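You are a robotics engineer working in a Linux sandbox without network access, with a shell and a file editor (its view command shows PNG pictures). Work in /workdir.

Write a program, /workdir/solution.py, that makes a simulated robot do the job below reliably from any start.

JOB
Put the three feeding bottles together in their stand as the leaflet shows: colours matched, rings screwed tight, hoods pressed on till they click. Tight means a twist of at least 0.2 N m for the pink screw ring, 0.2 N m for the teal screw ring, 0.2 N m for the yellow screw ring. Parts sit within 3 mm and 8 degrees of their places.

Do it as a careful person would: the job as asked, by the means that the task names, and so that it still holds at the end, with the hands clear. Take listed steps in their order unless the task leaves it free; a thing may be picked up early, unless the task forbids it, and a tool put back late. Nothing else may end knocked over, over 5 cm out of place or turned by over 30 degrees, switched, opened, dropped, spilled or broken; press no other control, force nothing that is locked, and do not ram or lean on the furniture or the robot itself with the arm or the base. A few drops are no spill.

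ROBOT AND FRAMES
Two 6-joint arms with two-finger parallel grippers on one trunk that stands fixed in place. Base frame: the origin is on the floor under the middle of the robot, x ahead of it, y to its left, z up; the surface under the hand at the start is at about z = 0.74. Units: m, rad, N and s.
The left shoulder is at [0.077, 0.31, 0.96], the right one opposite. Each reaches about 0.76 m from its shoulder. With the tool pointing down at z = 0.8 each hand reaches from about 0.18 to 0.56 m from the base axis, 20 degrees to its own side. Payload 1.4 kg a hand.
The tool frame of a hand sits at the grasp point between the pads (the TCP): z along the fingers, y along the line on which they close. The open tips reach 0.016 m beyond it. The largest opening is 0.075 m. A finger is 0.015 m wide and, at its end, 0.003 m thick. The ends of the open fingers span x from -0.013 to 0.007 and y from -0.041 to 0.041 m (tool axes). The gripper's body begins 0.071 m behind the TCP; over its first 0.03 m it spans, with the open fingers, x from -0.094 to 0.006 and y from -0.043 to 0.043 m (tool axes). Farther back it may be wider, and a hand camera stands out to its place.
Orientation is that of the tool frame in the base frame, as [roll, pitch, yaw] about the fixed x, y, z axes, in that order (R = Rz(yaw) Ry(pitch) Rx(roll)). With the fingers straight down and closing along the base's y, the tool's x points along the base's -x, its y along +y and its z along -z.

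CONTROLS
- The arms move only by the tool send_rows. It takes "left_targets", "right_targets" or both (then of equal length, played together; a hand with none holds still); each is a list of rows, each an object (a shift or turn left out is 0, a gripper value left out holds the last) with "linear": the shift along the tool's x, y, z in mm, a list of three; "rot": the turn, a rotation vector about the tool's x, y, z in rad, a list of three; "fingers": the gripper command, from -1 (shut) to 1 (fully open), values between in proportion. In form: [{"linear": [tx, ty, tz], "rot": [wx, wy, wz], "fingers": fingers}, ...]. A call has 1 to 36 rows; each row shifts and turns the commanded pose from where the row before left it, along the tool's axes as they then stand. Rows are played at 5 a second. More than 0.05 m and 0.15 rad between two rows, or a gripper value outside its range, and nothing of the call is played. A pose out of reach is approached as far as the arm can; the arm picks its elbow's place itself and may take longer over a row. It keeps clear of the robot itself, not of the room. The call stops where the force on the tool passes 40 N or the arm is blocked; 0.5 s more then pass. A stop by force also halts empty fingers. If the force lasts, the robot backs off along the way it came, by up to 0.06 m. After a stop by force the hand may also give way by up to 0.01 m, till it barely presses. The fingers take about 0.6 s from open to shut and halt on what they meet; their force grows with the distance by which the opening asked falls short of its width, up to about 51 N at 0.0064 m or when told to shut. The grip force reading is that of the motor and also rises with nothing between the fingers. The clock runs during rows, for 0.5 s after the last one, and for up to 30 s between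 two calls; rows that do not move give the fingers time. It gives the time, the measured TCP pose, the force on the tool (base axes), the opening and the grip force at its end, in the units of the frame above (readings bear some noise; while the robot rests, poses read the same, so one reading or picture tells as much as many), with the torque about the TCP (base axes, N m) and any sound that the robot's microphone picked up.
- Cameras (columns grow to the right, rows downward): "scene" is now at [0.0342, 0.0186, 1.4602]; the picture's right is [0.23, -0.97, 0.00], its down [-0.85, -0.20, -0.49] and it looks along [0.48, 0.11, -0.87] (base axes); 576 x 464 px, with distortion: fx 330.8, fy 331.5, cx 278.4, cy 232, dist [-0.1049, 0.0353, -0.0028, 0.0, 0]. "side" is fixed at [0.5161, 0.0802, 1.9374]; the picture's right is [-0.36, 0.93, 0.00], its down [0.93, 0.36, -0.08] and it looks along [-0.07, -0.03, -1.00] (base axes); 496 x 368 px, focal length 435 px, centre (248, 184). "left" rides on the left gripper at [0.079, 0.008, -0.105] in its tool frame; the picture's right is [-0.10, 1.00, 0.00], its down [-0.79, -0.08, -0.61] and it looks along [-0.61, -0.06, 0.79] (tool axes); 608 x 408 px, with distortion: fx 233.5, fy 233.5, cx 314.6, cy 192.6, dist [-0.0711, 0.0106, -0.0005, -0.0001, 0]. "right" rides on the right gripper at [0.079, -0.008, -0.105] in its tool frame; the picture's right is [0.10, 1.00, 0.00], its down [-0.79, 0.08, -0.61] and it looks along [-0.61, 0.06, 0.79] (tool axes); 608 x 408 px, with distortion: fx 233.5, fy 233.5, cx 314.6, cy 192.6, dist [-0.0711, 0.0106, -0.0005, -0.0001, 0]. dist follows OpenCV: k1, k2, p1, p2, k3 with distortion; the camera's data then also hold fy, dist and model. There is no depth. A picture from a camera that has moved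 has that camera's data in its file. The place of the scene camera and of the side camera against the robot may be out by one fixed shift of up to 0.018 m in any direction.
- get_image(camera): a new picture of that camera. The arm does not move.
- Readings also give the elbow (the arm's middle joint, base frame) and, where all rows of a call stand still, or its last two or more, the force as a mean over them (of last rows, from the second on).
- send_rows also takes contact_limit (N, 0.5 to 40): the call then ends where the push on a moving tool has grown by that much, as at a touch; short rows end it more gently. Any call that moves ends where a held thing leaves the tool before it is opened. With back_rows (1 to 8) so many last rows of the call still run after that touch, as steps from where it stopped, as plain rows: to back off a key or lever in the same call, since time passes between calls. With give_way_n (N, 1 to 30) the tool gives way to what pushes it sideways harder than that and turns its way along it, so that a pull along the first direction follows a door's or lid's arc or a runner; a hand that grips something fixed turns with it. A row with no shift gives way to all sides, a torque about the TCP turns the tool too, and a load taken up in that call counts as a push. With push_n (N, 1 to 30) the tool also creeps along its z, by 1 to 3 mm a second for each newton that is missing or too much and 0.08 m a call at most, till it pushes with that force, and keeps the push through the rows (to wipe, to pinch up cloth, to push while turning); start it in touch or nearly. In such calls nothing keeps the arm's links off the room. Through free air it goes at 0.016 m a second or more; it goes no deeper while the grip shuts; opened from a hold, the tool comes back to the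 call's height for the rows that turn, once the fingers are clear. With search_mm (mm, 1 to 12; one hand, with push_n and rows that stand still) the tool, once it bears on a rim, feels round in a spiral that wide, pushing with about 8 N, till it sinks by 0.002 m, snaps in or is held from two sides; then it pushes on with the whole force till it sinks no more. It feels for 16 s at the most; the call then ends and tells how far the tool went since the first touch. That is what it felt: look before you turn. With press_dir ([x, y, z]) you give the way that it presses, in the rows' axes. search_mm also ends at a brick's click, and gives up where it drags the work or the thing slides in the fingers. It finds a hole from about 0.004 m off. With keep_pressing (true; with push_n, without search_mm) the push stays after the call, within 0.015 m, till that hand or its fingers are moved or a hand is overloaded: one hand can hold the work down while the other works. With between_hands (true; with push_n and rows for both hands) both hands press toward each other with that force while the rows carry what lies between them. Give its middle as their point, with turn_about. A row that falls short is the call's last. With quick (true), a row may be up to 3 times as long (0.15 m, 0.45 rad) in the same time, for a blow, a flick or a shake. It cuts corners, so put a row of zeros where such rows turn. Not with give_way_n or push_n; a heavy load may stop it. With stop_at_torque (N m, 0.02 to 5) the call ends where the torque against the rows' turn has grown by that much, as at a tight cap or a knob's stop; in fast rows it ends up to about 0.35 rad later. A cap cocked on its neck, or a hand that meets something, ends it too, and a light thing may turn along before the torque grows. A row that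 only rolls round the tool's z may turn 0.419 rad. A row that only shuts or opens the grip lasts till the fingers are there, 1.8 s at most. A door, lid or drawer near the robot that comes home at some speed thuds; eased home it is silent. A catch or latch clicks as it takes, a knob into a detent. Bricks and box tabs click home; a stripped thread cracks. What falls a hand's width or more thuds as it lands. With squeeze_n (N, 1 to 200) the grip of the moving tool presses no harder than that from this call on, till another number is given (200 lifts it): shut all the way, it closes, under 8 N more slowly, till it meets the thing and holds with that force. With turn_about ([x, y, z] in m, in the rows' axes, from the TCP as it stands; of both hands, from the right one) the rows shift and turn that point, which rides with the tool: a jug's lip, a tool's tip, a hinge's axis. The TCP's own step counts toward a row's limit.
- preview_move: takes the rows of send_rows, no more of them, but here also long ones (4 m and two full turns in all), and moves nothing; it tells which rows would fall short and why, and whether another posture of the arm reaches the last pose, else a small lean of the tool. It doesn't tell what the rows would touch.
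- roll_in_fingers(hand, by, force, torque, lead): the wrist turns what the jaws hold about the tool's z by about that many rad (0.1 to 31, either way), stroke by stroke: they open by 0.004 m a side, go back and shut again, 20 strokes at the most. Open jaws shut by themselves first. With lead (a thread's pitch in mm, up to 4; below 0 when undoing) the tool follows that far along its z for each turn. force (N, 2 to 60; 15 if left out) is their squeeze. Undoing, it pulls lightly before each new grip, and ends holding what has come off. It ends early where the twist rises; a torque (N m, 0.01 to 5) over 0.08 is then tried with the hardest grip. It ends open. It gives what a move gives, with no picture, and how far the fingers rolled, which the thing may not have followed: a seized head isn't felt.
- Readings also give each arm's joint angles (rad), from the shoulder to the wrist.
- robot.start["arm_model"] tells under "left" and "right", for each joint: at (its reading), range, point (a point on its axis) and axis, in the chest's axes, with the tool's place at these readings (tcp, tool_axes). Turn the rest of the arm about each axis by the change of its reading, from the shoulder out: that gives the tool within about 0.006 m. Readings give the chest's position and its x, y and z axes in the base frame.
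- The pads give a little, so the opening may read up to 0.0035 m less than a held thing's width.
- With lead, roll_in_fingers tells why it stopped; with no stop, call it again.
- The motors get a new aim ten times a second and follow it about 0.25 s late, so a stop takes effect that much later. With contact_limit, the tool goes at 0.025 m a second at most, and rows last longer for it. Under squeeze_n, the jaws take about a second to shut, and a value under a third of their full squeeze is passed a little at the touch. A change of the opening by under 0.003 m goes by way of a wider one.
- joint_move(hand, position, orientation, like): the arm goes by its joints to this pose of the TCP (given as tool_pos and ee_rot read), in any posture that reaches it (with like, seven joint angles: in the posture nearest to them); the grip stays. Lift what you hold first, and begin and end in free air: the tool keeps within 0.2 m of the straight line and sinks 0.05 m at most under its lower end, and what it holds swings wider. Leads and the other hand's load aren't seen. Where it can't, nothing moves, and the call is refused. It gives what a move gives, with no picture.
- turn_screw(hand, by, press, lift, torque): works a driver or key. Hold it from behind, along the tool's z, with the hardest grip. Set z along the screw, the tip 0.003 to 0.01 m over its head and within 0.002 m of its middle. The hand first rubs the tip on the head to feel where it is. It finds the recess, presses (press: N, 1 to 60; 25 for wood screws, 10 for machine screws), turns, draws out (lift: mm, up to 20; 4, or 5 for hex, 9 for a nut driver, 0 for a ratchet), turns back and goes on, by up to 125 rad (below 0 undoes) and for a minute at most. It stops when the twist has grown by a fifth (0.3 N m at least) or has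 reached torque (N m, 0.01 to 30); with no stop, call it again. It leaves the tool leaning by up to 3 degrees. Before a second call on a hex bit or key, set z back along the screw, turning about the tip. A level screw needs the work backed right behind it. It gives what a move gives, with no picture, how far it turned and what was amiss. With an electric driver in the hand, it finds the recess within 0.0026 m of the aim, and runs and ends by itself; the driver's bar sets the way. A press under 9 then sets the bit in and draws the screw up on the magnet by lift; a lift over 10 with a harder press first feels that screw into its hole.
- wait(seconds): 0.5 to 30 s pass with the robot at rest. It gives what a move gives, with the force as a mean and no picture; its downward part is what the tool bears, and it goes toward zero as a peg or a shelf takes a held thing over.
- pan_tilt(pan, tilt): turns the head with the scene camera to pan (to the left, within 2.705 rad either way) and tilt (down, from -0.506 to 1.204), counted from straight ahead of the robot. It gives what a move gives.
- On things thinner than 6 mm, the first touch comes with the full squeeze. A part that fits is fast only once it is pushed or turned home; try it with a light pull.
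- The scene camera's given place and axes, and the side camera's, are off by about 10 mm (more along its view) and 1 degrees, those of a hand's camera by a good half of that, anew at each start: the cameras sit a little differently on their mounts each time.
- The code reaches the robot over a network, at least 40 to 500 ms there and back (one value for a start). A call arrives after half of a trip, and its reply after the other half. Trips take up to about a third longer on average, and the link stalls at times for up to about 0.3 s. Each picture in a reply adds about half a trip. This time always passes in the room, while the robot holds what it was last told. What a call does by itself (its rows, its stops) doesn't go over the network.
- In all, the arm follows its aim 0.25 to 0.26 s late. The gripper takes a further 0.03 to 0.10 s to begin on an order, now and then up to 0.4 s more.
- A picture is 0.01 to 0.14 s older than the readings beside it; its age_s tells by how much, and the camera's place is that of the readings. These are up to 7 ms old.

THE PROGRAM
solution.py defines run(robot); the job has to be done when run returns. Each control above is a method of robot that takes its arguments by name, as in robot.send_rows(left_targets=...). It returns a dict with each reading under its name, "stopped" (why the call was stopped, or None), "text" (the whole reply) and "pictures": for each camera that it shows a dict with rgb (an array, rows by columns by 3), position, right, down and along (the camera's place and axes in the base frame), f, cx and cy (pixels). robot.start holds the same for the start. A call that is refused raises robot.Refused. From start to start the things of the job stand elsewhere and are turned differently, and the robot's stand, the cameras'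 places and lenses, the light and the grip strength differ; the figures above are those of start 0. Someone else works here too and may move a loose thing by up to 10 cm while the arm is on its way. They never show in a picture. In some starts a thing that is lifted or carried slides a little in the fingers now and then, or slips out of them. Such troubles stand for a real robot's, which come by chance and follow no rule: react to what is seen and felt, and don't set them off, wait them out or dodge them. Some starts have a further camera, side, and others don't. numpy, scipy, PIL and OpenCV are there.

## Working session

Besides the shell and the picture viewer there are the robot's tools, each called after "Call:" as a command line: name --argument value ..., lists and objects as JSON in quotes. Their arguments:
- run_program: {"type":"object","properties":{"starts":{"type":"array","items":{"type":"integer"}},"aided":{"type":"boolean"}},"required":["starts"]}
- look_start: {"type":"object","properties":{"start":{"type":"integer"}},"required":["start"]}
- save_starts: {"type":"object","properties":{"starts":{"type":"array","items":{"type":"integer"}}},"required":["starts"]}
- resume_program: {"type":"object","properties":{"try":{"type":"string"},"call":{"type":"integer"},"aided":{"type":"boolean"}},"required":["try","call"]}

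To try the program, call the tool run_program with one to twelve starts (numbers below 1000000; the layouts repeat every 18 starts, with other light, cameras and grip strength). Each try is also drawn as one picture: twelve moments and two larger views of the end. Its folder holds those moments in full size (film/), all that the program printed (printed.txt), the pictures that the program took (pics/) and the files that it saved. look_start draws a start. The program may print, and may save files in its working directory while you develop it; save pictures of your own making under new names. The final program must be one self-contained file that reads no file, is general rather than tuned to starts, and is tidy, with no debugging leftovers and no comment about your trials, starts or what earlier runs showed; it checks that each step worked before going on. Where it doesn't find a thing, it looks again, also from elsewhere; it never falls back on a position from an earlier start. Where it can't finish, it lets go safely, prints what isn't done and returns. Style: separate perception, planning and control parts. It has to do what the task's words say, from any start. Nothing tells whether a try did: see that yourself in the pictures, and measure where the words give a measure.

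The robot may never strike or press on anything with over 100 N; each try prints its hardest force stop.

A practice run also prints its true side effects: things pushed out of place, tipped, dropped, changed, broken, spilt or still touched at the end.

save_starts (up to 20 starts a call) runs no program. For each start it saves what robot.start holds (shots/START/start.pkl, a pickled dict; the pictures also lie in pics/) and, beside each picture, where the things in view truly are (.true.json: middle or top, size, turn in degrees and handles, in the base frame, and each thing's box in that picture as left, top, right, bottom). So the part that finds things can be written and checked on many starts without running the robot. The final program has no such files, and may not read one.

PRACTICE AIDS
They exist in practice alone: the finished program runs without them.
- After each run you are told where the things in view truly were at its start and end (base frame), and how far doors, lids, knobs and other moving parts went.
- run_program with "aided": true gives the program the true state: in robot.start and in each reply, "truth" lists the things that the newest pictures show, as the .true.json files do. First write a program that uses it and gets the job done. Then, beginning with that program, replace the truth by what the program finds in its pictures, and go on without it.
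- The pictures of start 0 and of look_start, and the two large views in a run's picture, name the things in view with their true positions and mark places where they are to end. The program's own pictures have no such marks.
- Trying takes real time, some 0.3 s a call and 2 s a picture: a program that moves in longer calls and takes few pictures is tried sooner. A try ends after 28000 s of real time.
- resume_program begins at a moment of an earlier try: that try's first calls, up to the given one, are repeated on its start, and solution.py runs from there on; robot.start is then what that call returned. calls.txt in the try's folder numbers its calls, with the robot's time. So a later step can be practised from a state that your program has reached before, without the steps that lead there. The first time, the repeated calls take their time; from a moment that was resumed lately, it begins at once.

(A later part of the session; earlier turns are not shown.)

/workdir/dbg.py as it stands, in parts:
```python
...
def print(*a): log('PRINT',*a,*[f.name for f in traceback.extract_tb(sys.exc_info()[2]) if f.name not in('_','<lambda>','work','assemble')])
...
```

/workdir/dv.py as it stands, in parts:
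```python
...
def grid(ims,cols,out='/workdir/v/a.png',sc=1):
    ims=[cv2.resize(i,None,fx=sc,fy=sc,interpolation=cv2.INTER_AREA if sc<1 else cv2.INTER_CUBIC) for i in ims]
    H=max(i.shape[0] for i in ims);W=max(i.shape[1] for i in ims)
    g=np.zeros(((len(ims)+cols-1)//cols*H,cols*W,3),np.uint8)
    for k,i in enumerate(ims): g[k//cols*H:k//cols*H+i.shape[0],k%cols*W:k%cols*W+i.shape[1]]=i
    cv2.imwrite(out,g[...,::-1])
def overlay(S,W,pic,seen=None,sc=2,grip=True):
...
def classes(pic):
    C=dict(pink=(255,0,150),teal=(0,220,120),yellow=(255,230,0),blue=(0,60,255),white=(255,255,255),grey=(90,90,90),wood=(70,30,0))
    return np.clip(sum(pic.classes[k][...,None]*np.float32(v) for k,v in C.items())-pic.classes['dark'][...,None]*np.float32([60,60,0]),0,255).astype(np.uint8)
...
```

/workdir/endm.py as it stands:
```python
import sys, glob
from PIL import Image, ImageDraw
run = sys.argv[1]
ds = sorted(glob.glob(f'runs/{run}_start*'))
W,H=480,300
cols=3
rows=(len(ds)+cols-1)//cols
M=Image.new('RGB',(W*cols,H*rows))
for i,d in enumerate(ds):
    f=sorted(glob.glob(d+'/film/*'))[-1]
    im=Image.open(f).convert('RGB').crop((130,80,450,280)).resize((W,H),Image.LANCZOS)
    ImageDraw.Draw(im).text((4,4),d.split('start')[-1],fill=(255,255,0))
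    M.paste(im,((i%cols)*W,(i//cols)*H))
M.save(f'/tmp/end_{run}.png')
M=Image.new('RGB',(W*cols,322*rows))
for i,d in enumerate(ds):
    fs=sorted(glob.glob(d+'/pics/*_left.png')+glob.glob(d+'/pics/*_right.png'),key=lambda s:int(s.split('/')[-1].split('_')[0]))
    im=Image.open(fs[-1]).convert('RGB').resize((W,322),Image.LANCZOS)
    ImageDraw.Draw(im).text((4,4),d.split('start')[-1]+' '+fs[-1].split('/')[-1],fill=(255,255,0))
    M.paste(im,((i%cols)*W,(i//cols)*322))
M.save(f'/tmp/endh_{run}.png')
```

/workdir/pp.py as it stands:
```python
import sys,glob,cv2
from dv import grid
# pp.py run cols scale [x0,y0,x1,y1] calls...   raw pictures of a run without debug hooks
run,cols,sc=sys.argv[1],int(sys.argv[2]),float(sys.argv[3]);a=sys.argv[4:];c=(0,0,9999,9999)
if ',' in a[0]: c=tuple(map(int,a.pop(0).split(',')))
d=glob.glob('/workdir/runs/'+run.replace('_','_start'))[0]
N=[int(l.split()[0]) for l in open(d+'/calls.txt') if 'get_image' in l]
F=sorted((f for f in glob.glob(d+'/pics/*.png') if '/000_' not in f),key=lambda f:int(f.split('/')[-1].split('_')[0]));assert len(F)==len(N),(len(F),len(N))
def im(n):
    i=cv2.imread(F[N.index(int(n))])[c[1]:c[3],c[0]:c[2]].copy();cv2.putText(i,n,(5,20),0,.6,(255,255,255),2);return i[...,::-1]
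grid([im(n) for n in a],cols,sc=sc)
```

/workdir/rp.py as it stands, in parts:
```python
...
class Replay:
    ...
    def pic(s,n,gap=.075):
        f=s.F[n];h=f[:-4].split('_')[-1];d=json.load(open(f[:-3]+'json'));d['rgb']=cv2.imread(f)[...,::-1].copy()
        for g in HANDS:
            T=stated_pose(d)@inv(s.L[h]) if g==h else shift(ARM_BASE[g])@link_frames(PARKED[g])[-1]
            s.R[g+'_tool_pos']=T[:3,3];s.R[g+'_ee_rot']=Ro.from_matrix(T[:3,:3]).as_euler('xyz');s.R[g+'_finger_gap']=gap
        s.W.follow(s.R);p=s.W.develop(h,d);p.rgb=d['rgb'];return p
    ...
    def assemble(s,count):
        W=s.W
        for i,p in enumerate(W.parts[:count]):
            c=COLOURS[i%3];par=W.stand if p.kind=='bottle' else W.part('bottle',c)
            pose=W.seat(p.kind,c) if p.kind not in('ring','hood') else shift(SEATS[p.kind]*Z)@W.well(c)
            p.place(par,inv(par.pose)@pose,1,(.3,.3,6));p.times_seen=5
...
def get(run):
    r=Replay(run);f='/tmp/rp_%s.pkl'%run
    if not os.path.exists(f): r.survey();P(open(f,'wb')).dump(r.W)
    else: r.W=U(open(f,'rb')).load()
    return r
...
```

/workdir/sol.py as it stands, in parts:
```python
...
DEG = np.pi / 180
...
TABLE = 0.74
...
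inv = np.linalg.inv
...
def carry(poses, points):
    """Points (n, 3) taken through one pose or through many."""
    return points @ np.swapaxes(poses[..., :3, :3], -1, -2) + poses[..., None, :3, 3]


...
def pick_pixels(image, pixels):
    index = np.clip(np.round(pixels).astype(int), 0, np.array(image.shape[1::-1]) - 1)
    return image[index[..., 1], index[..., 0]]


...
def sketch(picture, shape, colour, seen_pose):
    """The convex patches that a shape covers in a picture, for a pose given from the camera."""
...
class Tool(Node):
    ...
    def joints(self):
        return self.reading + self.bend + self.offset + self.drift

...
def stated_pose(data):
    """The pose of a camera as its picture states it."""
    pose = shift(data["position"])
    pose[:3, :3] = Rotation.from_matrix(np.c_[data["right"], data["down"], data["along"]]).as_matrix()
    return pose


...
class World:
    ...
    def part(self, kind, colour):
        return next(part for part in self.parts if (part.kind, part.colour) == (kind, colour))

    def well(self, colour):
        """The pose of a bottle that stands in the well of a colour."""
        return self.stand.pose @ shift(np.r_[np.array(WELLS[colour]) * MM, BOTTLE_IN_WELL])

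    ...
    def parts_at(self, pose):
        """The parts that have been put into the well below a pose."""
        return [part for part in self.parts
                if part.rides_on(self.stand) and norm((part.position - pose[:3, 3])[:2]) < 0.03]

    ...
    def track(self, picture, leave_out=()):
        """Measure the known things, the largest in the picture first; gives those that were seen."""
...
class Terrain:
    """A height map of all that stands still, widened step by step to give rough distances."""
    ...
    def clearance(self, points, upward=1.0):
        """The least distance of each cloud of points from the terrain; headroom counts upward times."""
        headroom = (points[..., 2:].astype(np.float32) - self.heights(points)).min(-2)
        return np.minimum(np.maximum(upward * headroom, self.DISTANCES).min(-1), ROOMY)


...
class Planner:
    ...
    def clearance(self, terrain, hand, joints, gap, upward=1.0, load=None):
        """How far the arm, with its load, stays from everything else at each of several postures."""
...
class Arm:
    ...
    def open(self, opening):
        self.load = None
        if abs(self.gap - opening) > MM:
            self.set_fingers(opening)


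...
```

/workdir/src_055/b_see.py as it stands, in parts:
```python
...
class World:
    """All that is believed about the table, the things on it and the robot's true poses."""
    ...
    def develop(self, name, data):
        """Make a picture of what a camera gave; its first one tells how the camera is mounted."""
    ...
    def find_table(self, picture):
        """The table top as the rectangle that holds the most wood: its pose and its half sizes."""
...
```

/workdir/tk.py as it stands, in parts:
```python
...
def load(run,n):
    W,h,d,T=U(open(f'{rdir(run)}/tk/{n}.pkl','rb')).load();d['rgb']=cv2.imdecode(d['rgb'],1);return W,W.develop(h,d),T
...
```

```bash
cd /workdir; head -30 runs/055_start155/calls.txt | cut -c1-150; ls runs/055_start155/pics | head -8; cat rp.py; grep get_image runs/055_start162/calls.txt | awk '{print $1}' | tail -50 | tr '\n' ' '; python3 endm.py 055
```

```text
1 0.8 s joint_move
2 4.8 s send_rows
3 5.6 s joint_move
4 8.8 s send_rows
5 9.9 s pan_tilt
6 10.0 s get_image
7 12.3 s send_rows
8 12.3 s get_image
9 13.8 s send_rows
10 13.9 s get_image
11 15.3 s send_rows
12 15.4 s get_image
13 16.9 s send_rows
14 16.9 s get_image
15 18.4 s send_rows
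16 18.5 s get_image
17 20.0 s send_rows
18 20.0 s get_image
19 20.3 s get_image
20 20.5 s get_image
21 20.8 s get_image
22 21.1 s get_image
23 21.3 s get_image
24 21.6 s get_image
25 21.8 s get_image
26 22.1 s get_image
27 22.4 s get_image
28 22.6 s get_image
29 22.8 s get_image
30 23.1 s get_image
000_left.json
000_left.png
000_right.json
000_right.png
000_scene.json
000_scene.png
000_side.json
000_side.png
# replay of a run without hooks
from tk import *
import json
from scipy.spatial.transform import Rotation as Ro
class Replay:
    def __init__(s,run):
        d=rdir(run);s.start=st=pickle.load(open('/workdir/shots/%s/start.pkl'%run.split('_')[1],'rb'))
        s.N=[int(l.split()[0]) for l in open(d+'/calls.txt') if 'get_image' in l]
        s.F=dict(zip(s.N,sorted((f for f in glob.glob(d+'/pics/*.png') if '/000_' not in f),key=lambda f:int(f.split('/')[-1].split('_')[0]))))
        T=lambda h:shift(st[h+'_tool_pos'])@np.block([[Ro.from_euler('xyz',st[h+'_ee_rot']).as_matrix(),np.zeros((3,1))],[0,0,0,1]])
        s.L={h:inv(T(h))@stated_pose(st['pictures'][h]) for h in HANDS};s.R={k:v for k,v in st.items() if k!='pictures'};s.W=World();s.W.follow(s.R)
    def pic(s,n,gap=.075):
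        f=s.F[n];h=f[:-4].split('_')[-1];d=json.load(open(f[:-3]+'json'));d['rgb']=cv2.imread(f)[...,::-1].copy()
        for g in HANDS:
            T=stated_pose(d)@inv(s.L[h]) if g==h else shift(ARM_BASE[g])@link_frames(PARKED[g])[-1]
            s.R[g+'_tool_pos']=T[:3,3];s.R[g+'_ee_rot']=Ro.from_matrix(T[:3,:3]).as_euler('xyz');s.R[g+'_finger_gap']=gap
        s.W.follow(s.R);p=s.W.develop(h,d);p.rgb=d['rgb'];return p
    def survey(s):
        W=s.W;sc=s.pic(s.N[0]);W.find_table(sc);W.find_leaflet(sc);W.discover(sc)
        for n,(h,g) in zip(s.N[1:7],product(HANDS,(.038,.056,.075))): W.measure(s.pic(n,g),W.grippers[h])
        for n in s.N[7:19]: p=s.pic(n);W.track(p);W.discover(p)
        W.find_table(sc);W.find_leaflet(sc)
    def assemble(s,count):
        W=s.W
        for i,p in enumerate(W.parts[:count]):
            c=COLOURS[i%3];par=W.stand if p.kind=='bottle' else W.part('bottle',c)
            pose=W.seat(p.kind,c) if p.kind not in('ring','hood') else shift(SEATS[p.kind]*Z)@W.well(c)
            p.place(par,inv(par.pose)@pose,1,(.3,.3,6));p.times_seen=5
class P(pickle.Pickler):
    def persistent_id(s,o):
        if isinstance(o,Shape):
            for k,v in SHAPES.items():
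                if v is o: return ('shape',k)
def get(run):
    r=Replay(run);f='/tmp/rp_%s.pkl'%run
    if not os.path.exists(f): r.survey();P(open(f,'wb')).dump(r.W)
    else: r.W=U(open(f,'rb')).load()
    return r
if __name__=='__main__':
    import sys;r=get(sys.argv[1]);print(r.W.stand.position,[str(t) for t in r.W.things if t.lost])
814 816 824 826 835 837 839 846 847 849 850 852 854 857 860 865 867 869 871 873 878 880 882 884 886 891 893 895 897 899 905 907 909 911 913 917 919 921 923 925 929 931 933 935 937 942 944 946 948 950 
```

View /tmp/end_055.png

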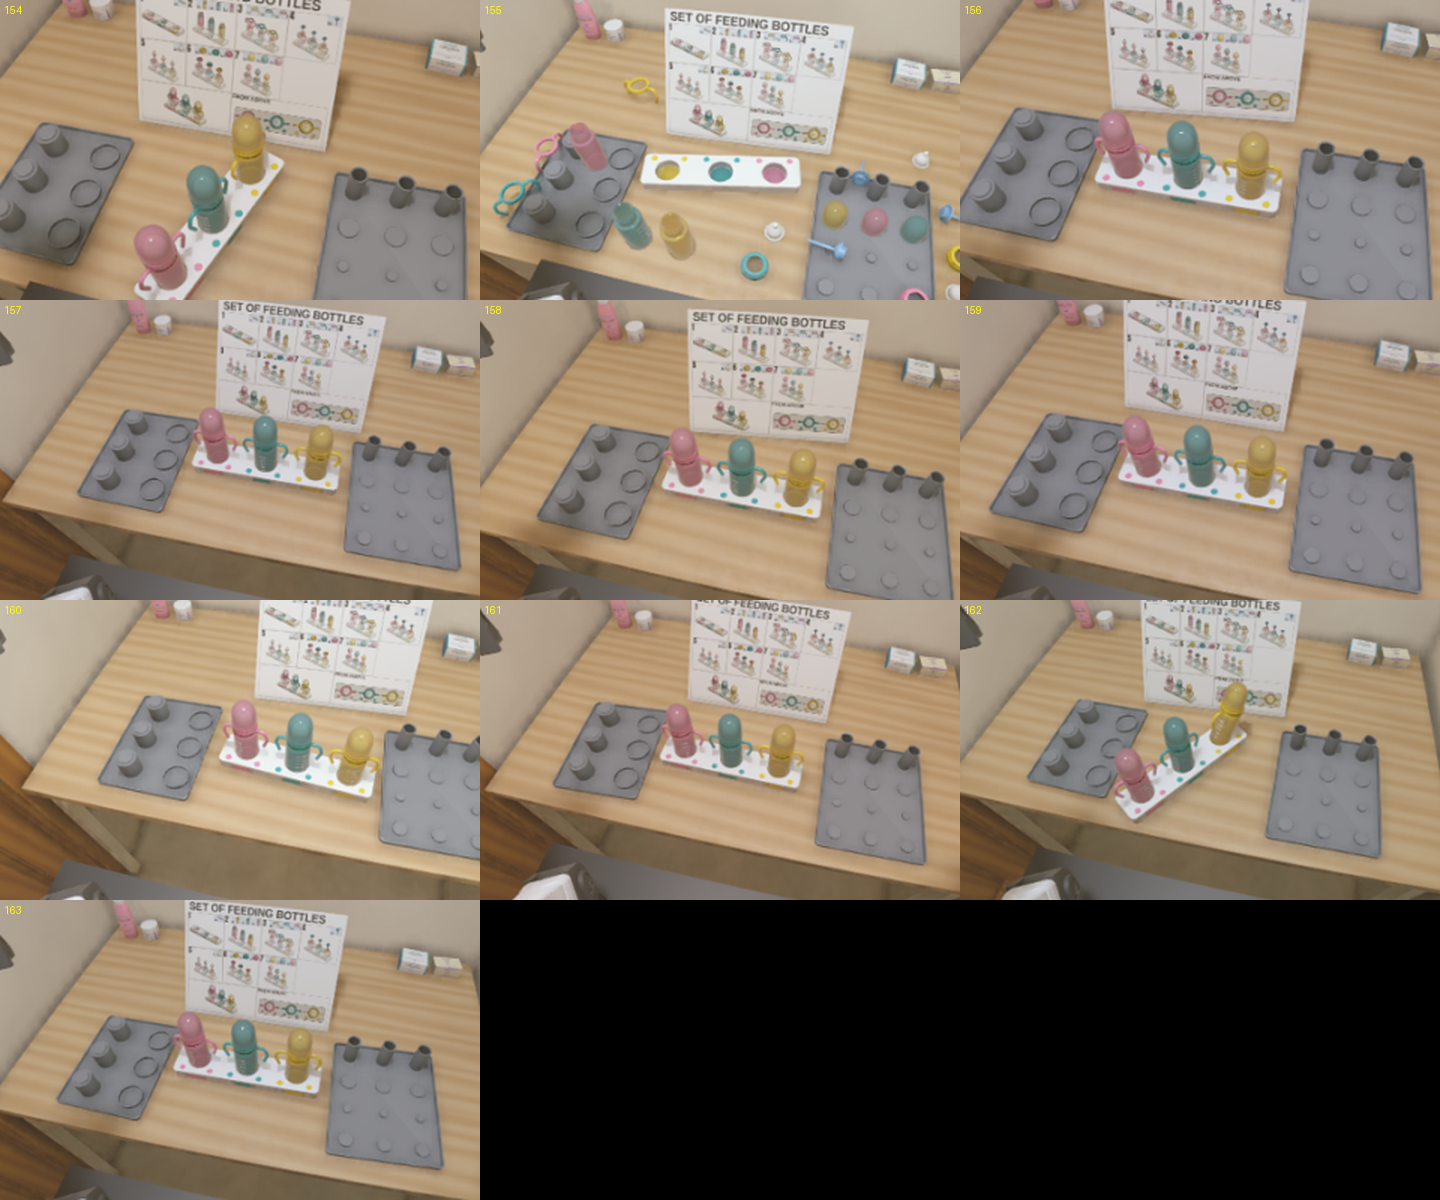

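View /workdir/runs/055_start155/film.png

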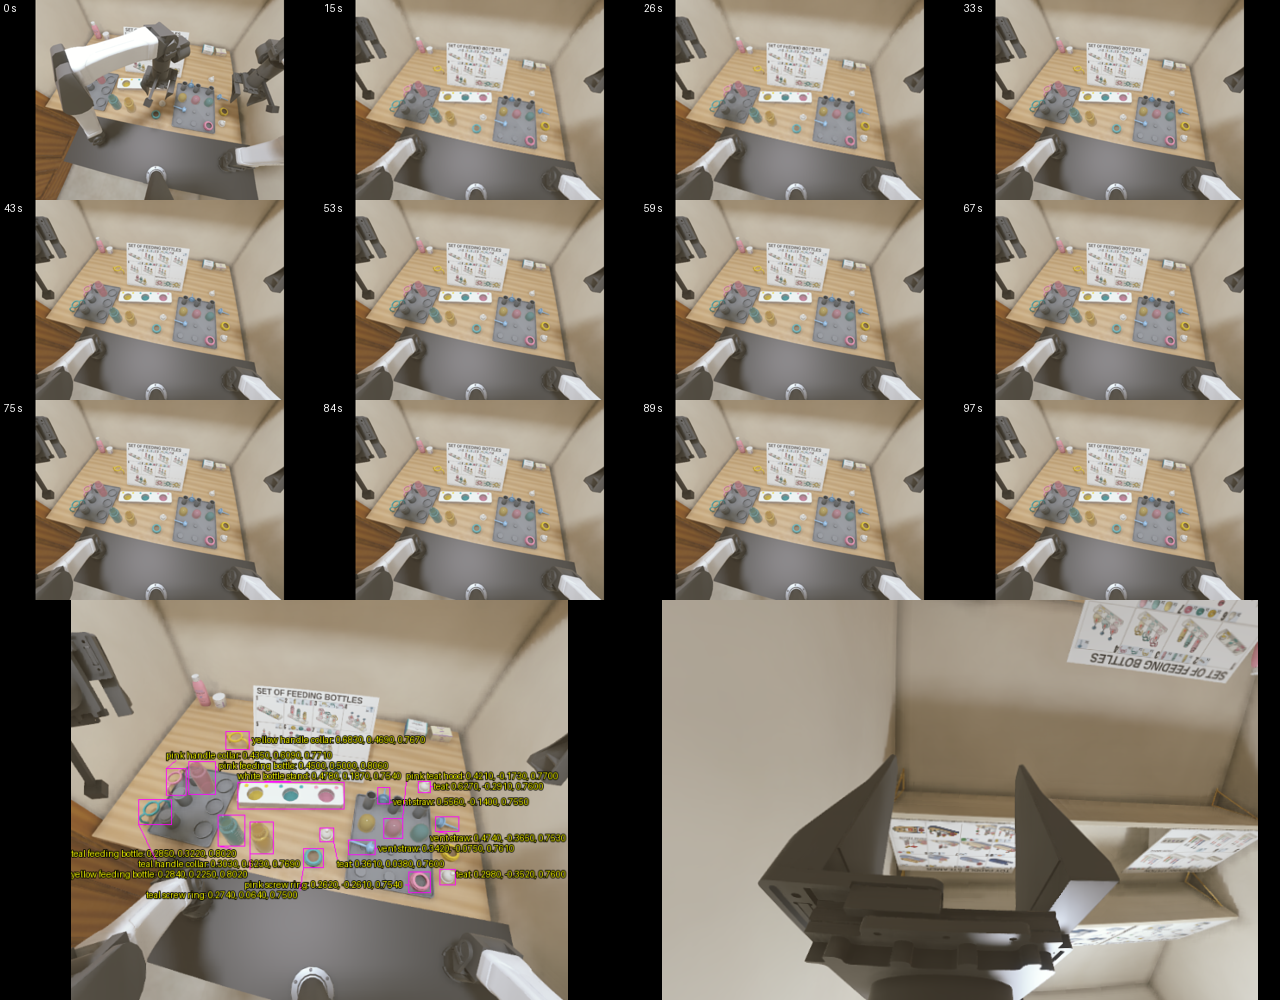

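Call:
save_starts --starts '[155,162]'

```text
shots/155: start.pkl, pics/000_scene.true.json, pics/000_right.true.json, pics/000_left.true.json, pics/000_side.true.json
shots/162: start.pkl, pics/000_scene.true.json, pics/000_right.true.json, pics/000_left.true.json, pics/000_side.true.json
```

```bash
cd /workdir; sed -n 1,148p src/b_see.py; cat > t75.py <<'E'
from tk import *
import json
R=[]
for d in sorted(glob.glob('runs/0[345]*_start*')):
    F=sorted(f for f in glob.glob(d+'/pics/001_scene.png'))
    if not F: continue
    f=F[0];D=json.load(open(f[:-3]+'json'));D['rgb']=cv2.imread(f)[...,::-1].copy();W=World();p=W.develop('scene',D);W.find_table(p)
    print(d[5:],np.round(np.array(p.camera.wood)*100),W.table[0][:2,3]*1000,W.table[1]*1000)
    if '155' in d: grid([D['rgb'],classes(p)],2,sc=1.2)
E
python3 t75.py | tail -42; sed -n 826,870p runs/055_start162/calls.txt | cut -c1-120
```

```text
# ======================================================================================
# Perception: pictures
# ======================================================================================

BORDER = 30


@lru_cache(None)
def undistortion(width, height, fx, fy, cx, cy, distortion):
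    lens = np.array([[fx, 0, cx], [0, fy, cy], [0, 0, 1]])
    ideal = np.array([[fx, 0, cx + BORDER], [0, fx, cy + BORDER], [0, 0, 1]])
    u, v = cv2.initUndistortRectifyMap(lens, np.array(distortion, float), None, ideal,
                                       (width + 2 * BORDER, height + 2 * BORDER), cv2.CV_32FC1)
    return u, v, (u >= 0) & (u <= width - 1) & (v >= 0) & (v <= height - 1)


def sample(image, pixels, order=cv2.INTER_LINEAR):
    return cv2.remap(image, pixels.astype(np.float32), None, order)


def pick_pixels(image, pixels):
    index = np.clip(np.round(pixels).astype(int), 0, np.array(image.shape[1::-1]) - 1)
    return image[index[..., 1], index[..., 0]]


def grow(mask, pixels):
    return cv2.dilate(mask.view(np.uint8), np.ones((2 * pixels + 1,) * 2, np.uint8)).view(bool)


def unblurred(strength, low, high):
    """Membership by the strength of a colour, without the fringe that bleeds out of a strong patch."""
    peak = cv2.dilate(strength, np.ones((7, 7), np.uint8))
    return ramp(strength, low, high) * ramp(strength / np.maximum(peak, low), 0.3, 0.55)


class Picture:
    """An undistorted picture with a map from 0 to 1 for each colour class."""

    def __init__(self, data, camera):
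        self.camera = camera
        self.focal = data["f"]
        self.centre = np.array([data["cx"], data["cy"]]) + BORDER
        rgb = np.asarray(data["rgb"], np.uint8)
        u, v, self.valid = undistortion(rgb.shape[1], rgb.shape[0], data["f"], data.get("fy", data["f"]),
                                        data["cx"], data["cy"], tuple(data.get("dist", [0] * 5)))
        rgb = cv2.remap(rgb, u, v, cv2.INTER_CUBIC, borderMode=cv2.BORDER_REPLICATE)
        self.size = np.array(self.valid.shape[::-1])
        smooth = cv2.GaussianBlur(rgb.astype(np.float32), (0, 0), 0.7)
        self.lab = cv2.cvtColor(smooth / 255, cv2.COLOR_RGB2Lab) * np.float32([0.7, 1, 1])
        self.classes = self._classify(*cv2.split(cv2.log(smooth + 6)))
        self.classes["grey edge"] = np.minimum(np.hypot(*np.gradient(self.lab[..., 0])), 2) * self.classes["grey"]

    def _classify(self, red, green, blue):
        """Colours are judged against the wood of the table, which takes out cast and exposure."""
        a, b = red - green, green - blue
        spots = np.stack(np.meshgrid(np.arange(0.3, 0.9, 0.015), np.arange(-0.4, 0.7, 0.015), [TABLE]), -1)
        pixels = self.project(spots.reshape(-1, 3))
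        found = np.stack([pick_pixels(channel, pixels) for channel in (a, b, green)], 1)
        wood = (pick_pixels(self.valid, pixels) & (abs(found[:, 0] - 0.19) < 0.13) & (found[:, 2] > 4.5)
                & (abs(found[:, 0] + found[:, 1] - 0.52) < 0.22))
        if self.camera.picture is not None:
            wood &= abs(found[:, 1] - self.camera.wood[1]) < 0.07
        if wood.sum() > 150:
            self.camera.wood = np.median(found[wood], 0).tolist()
        wood_a, wood_b, wood_light = self.camera.wood
        a, b, light = a - wood_a + 0.165, b - wood_b + 0.28, green - wood_light
        off_wood = b - 1.7 * a
        tone = a + b + 0.45 * light
        plain = ramp(abs(off_wood), 0.2, 0.1)
        cool = ramp(0.35 * a - b - 0.24 * light, -0.045, 0.0)
        return {
            "pink": unblurred(-off_wood, 0.1, 0.25),
            "teal": unblurred(off_wood, 0.1, 0.22) * ramp(a, 0.03, -0.05) * (1 - cool),
            "yellow": unblurred(off_wood - 0.3 * np.maximum(a - 0.2, 0), 0.04, 0.14) * ramp(a, -0.01, 0.04),
            "blue": ramp(a + 0.3 * b + 0.13 * light, 0.0, -0.08) * ramp(off_wood, 0.02, 0.08) * cool,
            "white": plain * ramp(tone, 0.0, 0.08) * ramp(tone, 0.33, 0.23) * ramp(light, -0.65, -0.35),
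            "grey": plain * ramp(tone, 0.16, 0.02),
            "dark": (ramp(green - float(np.median(green[:260:8, ::8])), -0.17, -0.43)
                     * ramp(cv2.dilate(cv2.blur(green, (5, 5)), np.ones((31, 31), np.uint8)) - green, 0.1, 0.25)),
            "wood": plain * ramp(tone, 0.31, 0.38) * ramp(a + b, 0.75, 0.65) * ramp(light, -0.6, -0.45),
        }

    def extract(self, colours):
        """A light copy that holds nothing but some of the colour classes."""
        extract = copy(self)
        extract.lab = None
        extract.classes = {colour: self.classes[colour] for colour in colours}
        return extract

    def project(self, points):
        return self.to_pixels(carry(inv(self.camera.pose), points))

    def to_pixels(self, seen):
        return self.centre + self.focal * seen[..., :2] / np.maximum(seen[..., 2:], 0.005)

    def on_level(self, pixel, height):
        """Where the ray through a pixel comes down to a height; None if it does not."""
        eye = self.camera.pose
        ray = eye[:3, :3] @ np.r_[(pixel - self.centre) / self.focal, 1]
        return eye[:3, 3] + ray * (height - eye[2, 3]) / ray[2] if ray[2] < -0.15 * norm(ray) else None


Patch = namedtuple("Patch", "depth colour sharp pixels points")


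def sketch(picture, shape, colour, seen_pose):
    """The convex patches that a shape covers in a picture, for a pose given from the camera."""
    seen = carry(seen_pose, shape.points)
    pixels, depths = picture.to_pixels(seen).astype(np.float32), norm(seen)
    means = np.add.reduceat(seen, shape.starts[:-1]) / np.diff(shape.starts)[:, None]
    patches = []
    for piece, start, end, depth in zip(shape.pieces, shape.starts, shape.starts[1:], norm(means)):
        ahead = start + np.flatnonzero(seen[start:end, 2] > 0.015)
        if len(ahead) > 2:
            hull = ahead[cv2.convexHull(pixels[ahead], returnPoints=False)[:, 0]]
            patches.append(Patch(float(depths.max() if piece.flat else depth), piece.colour or colour, piece.sharp,
                                 pixels[hull], shape.points[hull]))
    return patches


class Window:
    """A rectangle of a picture in which patches are painted from far to near."""

    def __init__(self, picture, patches, margin):
        pixels = np.concatenate([patch.pixels for patch in patches])
        self.low = np.clip(pixels.min(0).astype(int), 0, picture.size - 1) - margin
        self.high = np.clip(pixels.max(0).astype(int), 0, picture.size - 1) + margin + 2

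    def cut(self, image):
        out = np.zeros((self.high - self.low)[::-1], image.dtype)
        (left, top), (right, bottom) = np.maximum(self.low, 0), np.minimum(self.high, image.shape[::-1])
        x, y = self.low
        out[top - y:bottom - y, left - x:right - x] = image[top:bottom, left:right]
        return out

    def depth(self, patches):
        out = np.full((self.high - self.low)[::-1], np.inf, np.float32)
        for patch in sorted(patches, key=lambda patch: -patch.depth):
            cv2.fillConvexPoly(out, ((patch.pixels - self.low) * 16).astype(np.int32), patch.depth, shift=4)
        return out

    def mask(self, patches):
        return np.isfinite(self.depth(patches))


# ======================================================================================
# Perception: one Kalman filter over a tree of uncertain poses
# ======================================================================================
826 1684.5 s get_image
827 1687.4 s send_rows
828 1689.2 s send_rows
829 1690.6 s send_rows
830 1692.5 s send_rows
831 1694.3 s send_rows
832 1695.7 s send_rows
833 1697.8 s send_rows
834 1700.0 s send_rows
835 1700.1 s get_image
836 1706.5 s send_rows
837 1706.6 s get_image
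838 1709.2 s send_rows
839 1709.3 s get_image
840 1712.5 s send_rows
841 1714.0 s send_rows
842 1715.4 s send_rows
843 1716.8 s send_rows
844 1718.2 s send_rows
845 1720.1 s send_rows
846 1720.2 s get_image
847 1721.0 s get_image
848 1724.4 s send_rows
849 1724.5 s get_image
850 1725.5 s get_image
851 1728.6 s send_rows
852 1728.8 s get_image
853 1732.4 s send_rows
854 1732.5 s get_image
855 1735.2 s send_rows
856 1736.0 s joint_move
857 1736.1 s get_image
858 1738.2 s send_rows
859 1741.4 s send_rows
860 1741.6 s get_image
861 1744.6 s send_rows
862 1746.2 s send_rows
863 1748.3 s send_rows
864 1749.9 s send_rows
865 1750.0 s get_image
866 1754.2 s send_rows
867 1754.3 s get_image
868 1757.0 s send_rows
869 1757.2 s get_image
870 1760.4 s send_rows
```

```bash
cd /workdir; cat > t75.py <<'E'
from tk import *
import json,sys
R=[]
for d in sorted(glob.glob('runs/0[45]*_start*')):
    F=sorted(f for f in glob.glob(d+'/pics/0*_scene.png') if '/000_' not in f)
    if not F: continue
    f=F[0];D=json.load(open(f[:-3]+'json'));D['rgb']=cv2.imread(f)[...,::-1].copy();W=World();p=W.develop('scene',D);W.find_table(p)
    print(d[5:],np.round(np.array(p.camera.wood)*100),W.table[0][:2,3]*1000,W.table[1]*1000)
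    if '155' in d: grid([D['rgb']],1,sc=1.2);cv2.imwrite('v/b.png',np.hstack([p.classes[c]*255 for c in('wood','white','grey')]))
E
python3 t75.py | tail -34;  python3 pp.py 055_162 4 0.8 814 816 824 826 835 837 839 846 847 849 850 852 854 857 860 865
```

```text
050_start80 [ 16.  25. 513.] [734.1 106.4] [405. 660.]
050_start98 [ 13.  23. 493.] [715.  102.5] [395.  642.5]
051_start126 [ 16.  26. 498.] [692.5 222.5] [402.5 652.5]
051_start127 [ 15.  25. 510.] [655.  177.5] [385.  642.5]
051_start128 [ 15.  24. 518.] [604.  169.7] [387.5 655. ]
051_start129 [ 17.  27. 505.] [594.1 233.1] [400.  667.5]
051_start130 [ 15.  27. 516.] [612.5 212.5] [387.5 652.5]
051_start131 [ 14.  25. 508.] [592.9 242.7] [380.  647.5]
051_start132 [ 22.  28. 515.] [612.5 127.5] [402.5 667.5]
051_start133 [ 20.  30. 502.] [701.3 143.6] [407.5 667.5]
051_start134 [ 21.  28. 507.] [698.9 128.6] [390.  642.5]
051_start135 [ 19.  27. 511.] [757.1 114.3] [425.  667.5]
052_start136 [ 14.  22. 520.] [540.5 232.2] [377.5 647.5]
052_start137 [ 16.  24. 510.] [586.  175.1] [387.5 660. ]
052_start138 [ 15.  24. 505.] [627.5 170. ] [397.5 665. ]
052_start139 [ 16.  26. 513.] [666.2 131.7] [395.  647.5]
052_start140 [ 13.  23. 530.] [628.9 130.5] [410. 685.]
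052_start141 [ 18.  25. 505.] [618.5 170.4] [395. 660.]
052_start142 [ 16.  22. 517.] [765.   72.5] [420.  667.5]
052_start143 [ 15.  24. 505.] [670.  142.5] [405.  667.5]
054_start136 [ 14.  22. 520.] [540.5 232.2] [377.5 647.5]
054_start137 [ 16.  24. 510.] [582.5 175. ] [387.5 660. ]
054_start138 [ 15.  24. 505.] [627.5 170. ] [397.5 665. ]
054_start141 [ 18.  25. 505.] [618.5 170.4] [395. 660.]
055_start154 [ 16.  29. 506.] [554.2 197.7] [377.5 647.5]
055_start155 [ 16.  28. 510.] [-107. -895.] [0. 0.]
055_start156 [ 14.  23. 512.] [621.6 200.9] [395. 660.]
055_start157 [ 18.  24. 500.] [682.5 135. ] [402.5 665. ]
055_start158 [ 13.  25. 508.] [604.8 127. ] [387.5 657.5]
055_start159 [ 16.  24. 500.] [627.5 175. ] [397.5 665. ]
055_start160 [ 13.  24. 521.] [743.6  57. ] [417.5 670. ]
055_start161 [ 17.  25. 511.] [715.5 167.5] [417.5 675. ]
055_start162 [ 13.  27. 504.] [717.  223.8] [420. 685.]
055_start163 [ 18.  27. 500.] [661.  173.3] [397.5 662.5][ WARN:0@33.026] global loadsave.cpp:1063 imwrite_ Unsupported depth image for selected encoder is fallbacked to CV_8U.
```

View /workdir/v/b.png

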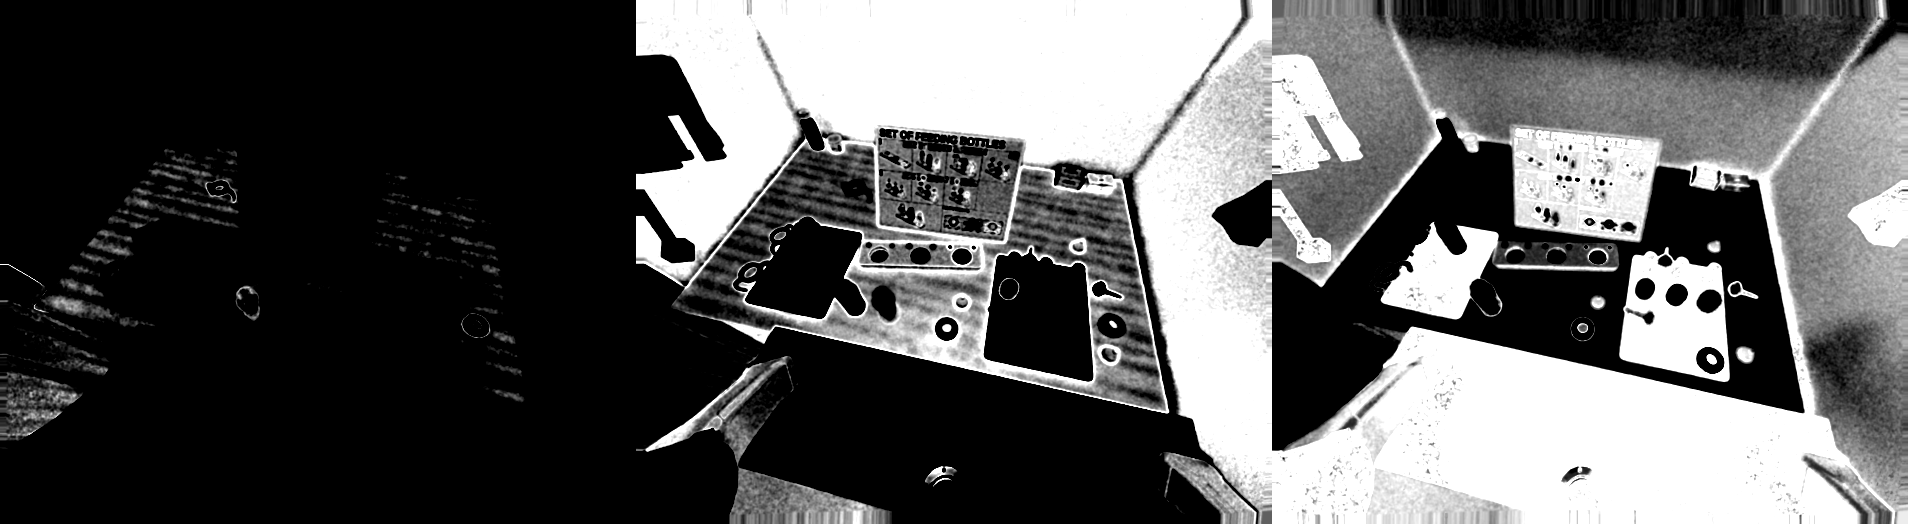

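View /workdir/v/a.png

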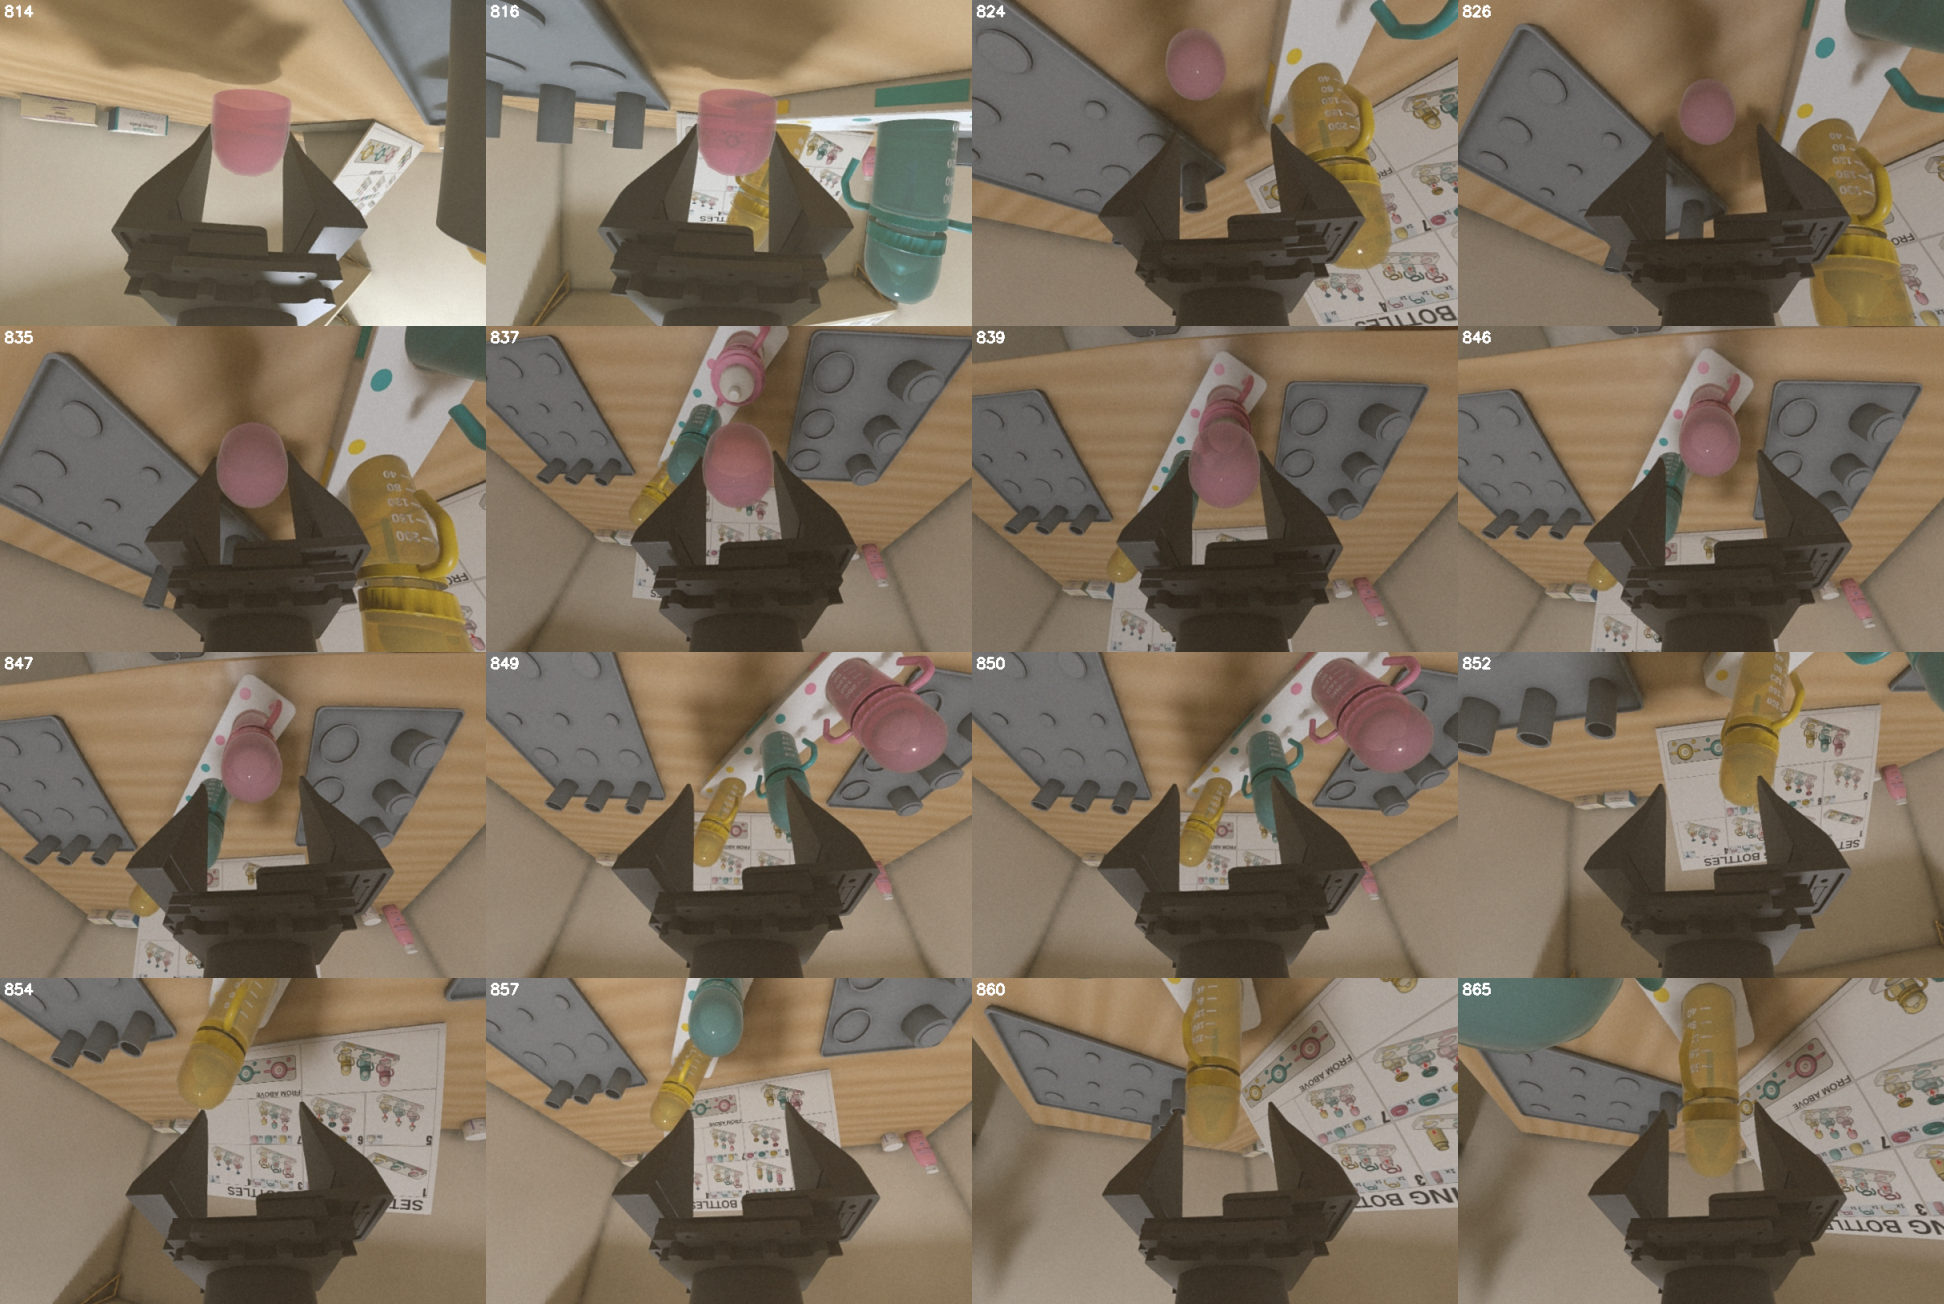

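```bash
cd /workdir; cat > t76.py <<'E'
from rp import *
r=get('055_162');W=r.W;r.assemble(18);h=W.part('hood','pink');h.known=False;h.parent=None
I=[]
for n,g in((816,.054),(824,.075),(826,.07),(835,.054),(837,.054),(849,.07)):
    p=r.pic(n,g);W.track(p,leave_out=W.parts_at(W.well('yellow')));I.append(overlay(p,W,[t for t in W.things if t.known]) if 0 else None)
    im=cv2.cvtColor(p.lab/np.float32([.7,1,1]),cv2.COLOR_Lab2RGB);im=(im*255).astype(np.uint8).copy()
    for t in W.parts_at(W.well('yellow'))+[W.stand]:
        for q in sketch(p,t.shape,t.colour,inv(p.camera.pose)@t.pose): cv2.polylines(im,[q.pixels.astype(np.int32)],True,(0,0,255),1)
    I[-1]=im;hd=r.F[n][:-4].split('_')[-1];T=W.tools[hd];print(n,hd,T.position*1000,T.joints/DEG,Planner(W).clearance(Terrain(W),hd,T.joints[None],g)*1000,'yellow hood in tool',carry(inv(T.pose),W.part('hood','yellow').position)*1000)
grid(I,3,sc=.95)
E
python3 t76.py & cat > t77.py <<'E'
from tk import *
import json,sys
out={}
spots=np.stack(np.meshgrid(np.arange(0.3,0.9,0.015),np.arange(-0.4,0.7,0.015),[TABLE]),-1).reshape(-1,3)
for d in sorted(glob.glob('runs/05[1-5]_start*')+glob.glob('runs/04[79]_start*')):
    F=sorted(f for f in glob.glob(d+'/pics/0[01]*.png') if '/000_' not in f and int(f.split('/')[-1].split('_')[0])<20);L=[]
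    for f in F:
        D=json.load(open(f[:-3]+'json'));im=cv2.imread(f)[...,::-1];s=carry(inv(stated_pose(D)),spots);px=np.array([D['cx'],D['cy']])+D['f']*s[:,:2]/np.maximum(s[:,2:],.005)
        ok=((px>0)&(px<im.shape[1::-1])).all(1);c=np.log(pick_pixels(cv2.GaussianBlur(im.astype(np.float32),(0,0),.7),px[ok])+6)
        L.append((f[:-4].split('_')[-1],np.c_[c[:,0]-c[:,1],c[:,1]-c[:,2],c[:,1]]))
    if L: out[d[5:]]=L
pickle.dump(out,open('/tmp/wood.pkl','wb'));print(len(out))
E
python3 t77.py; wait
```

```text
56
816 right [471.6  80.3 799.6] [ 50.5  48.7   2.5  -5.3 -32.4  29.4] [26.] yellow hood in tool [[-144.1   70.8   32.6]]
824 left [506.5  79.  837. ] [-29.4  55.1 -33.5  57.7   7.3   2.3] [26.] yellow hood in tool [[-21.6 115.9 -40.4]]
826 left [477.4  84.5 812.9] [-27.8  61.8 -40.2  68.3  -0.8   2.3] [26.] yellow hood in tool [[-42.7 117.8 -83.4]]
835 left [475.4  84.  797.2] [-27.8  62.2 -37.4  65.2  -0.9   2.2] [26.] yellow hood in tool [[-44.5 118.8 -99.5]]
837 left [396.9 318.7 975.4] [ 5.9 15.1 -2.1 69.5 -5.7  2.9] [26.] yellow hood in tool [[-153.5 -150.6  119. ]]
849 left [396.6 172.  943.3] [-20.   14.9   5.5  57.5   4.4 -27.4] [26.] yellow hood in tool [[-157.3  -27.2   88.1]]
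```

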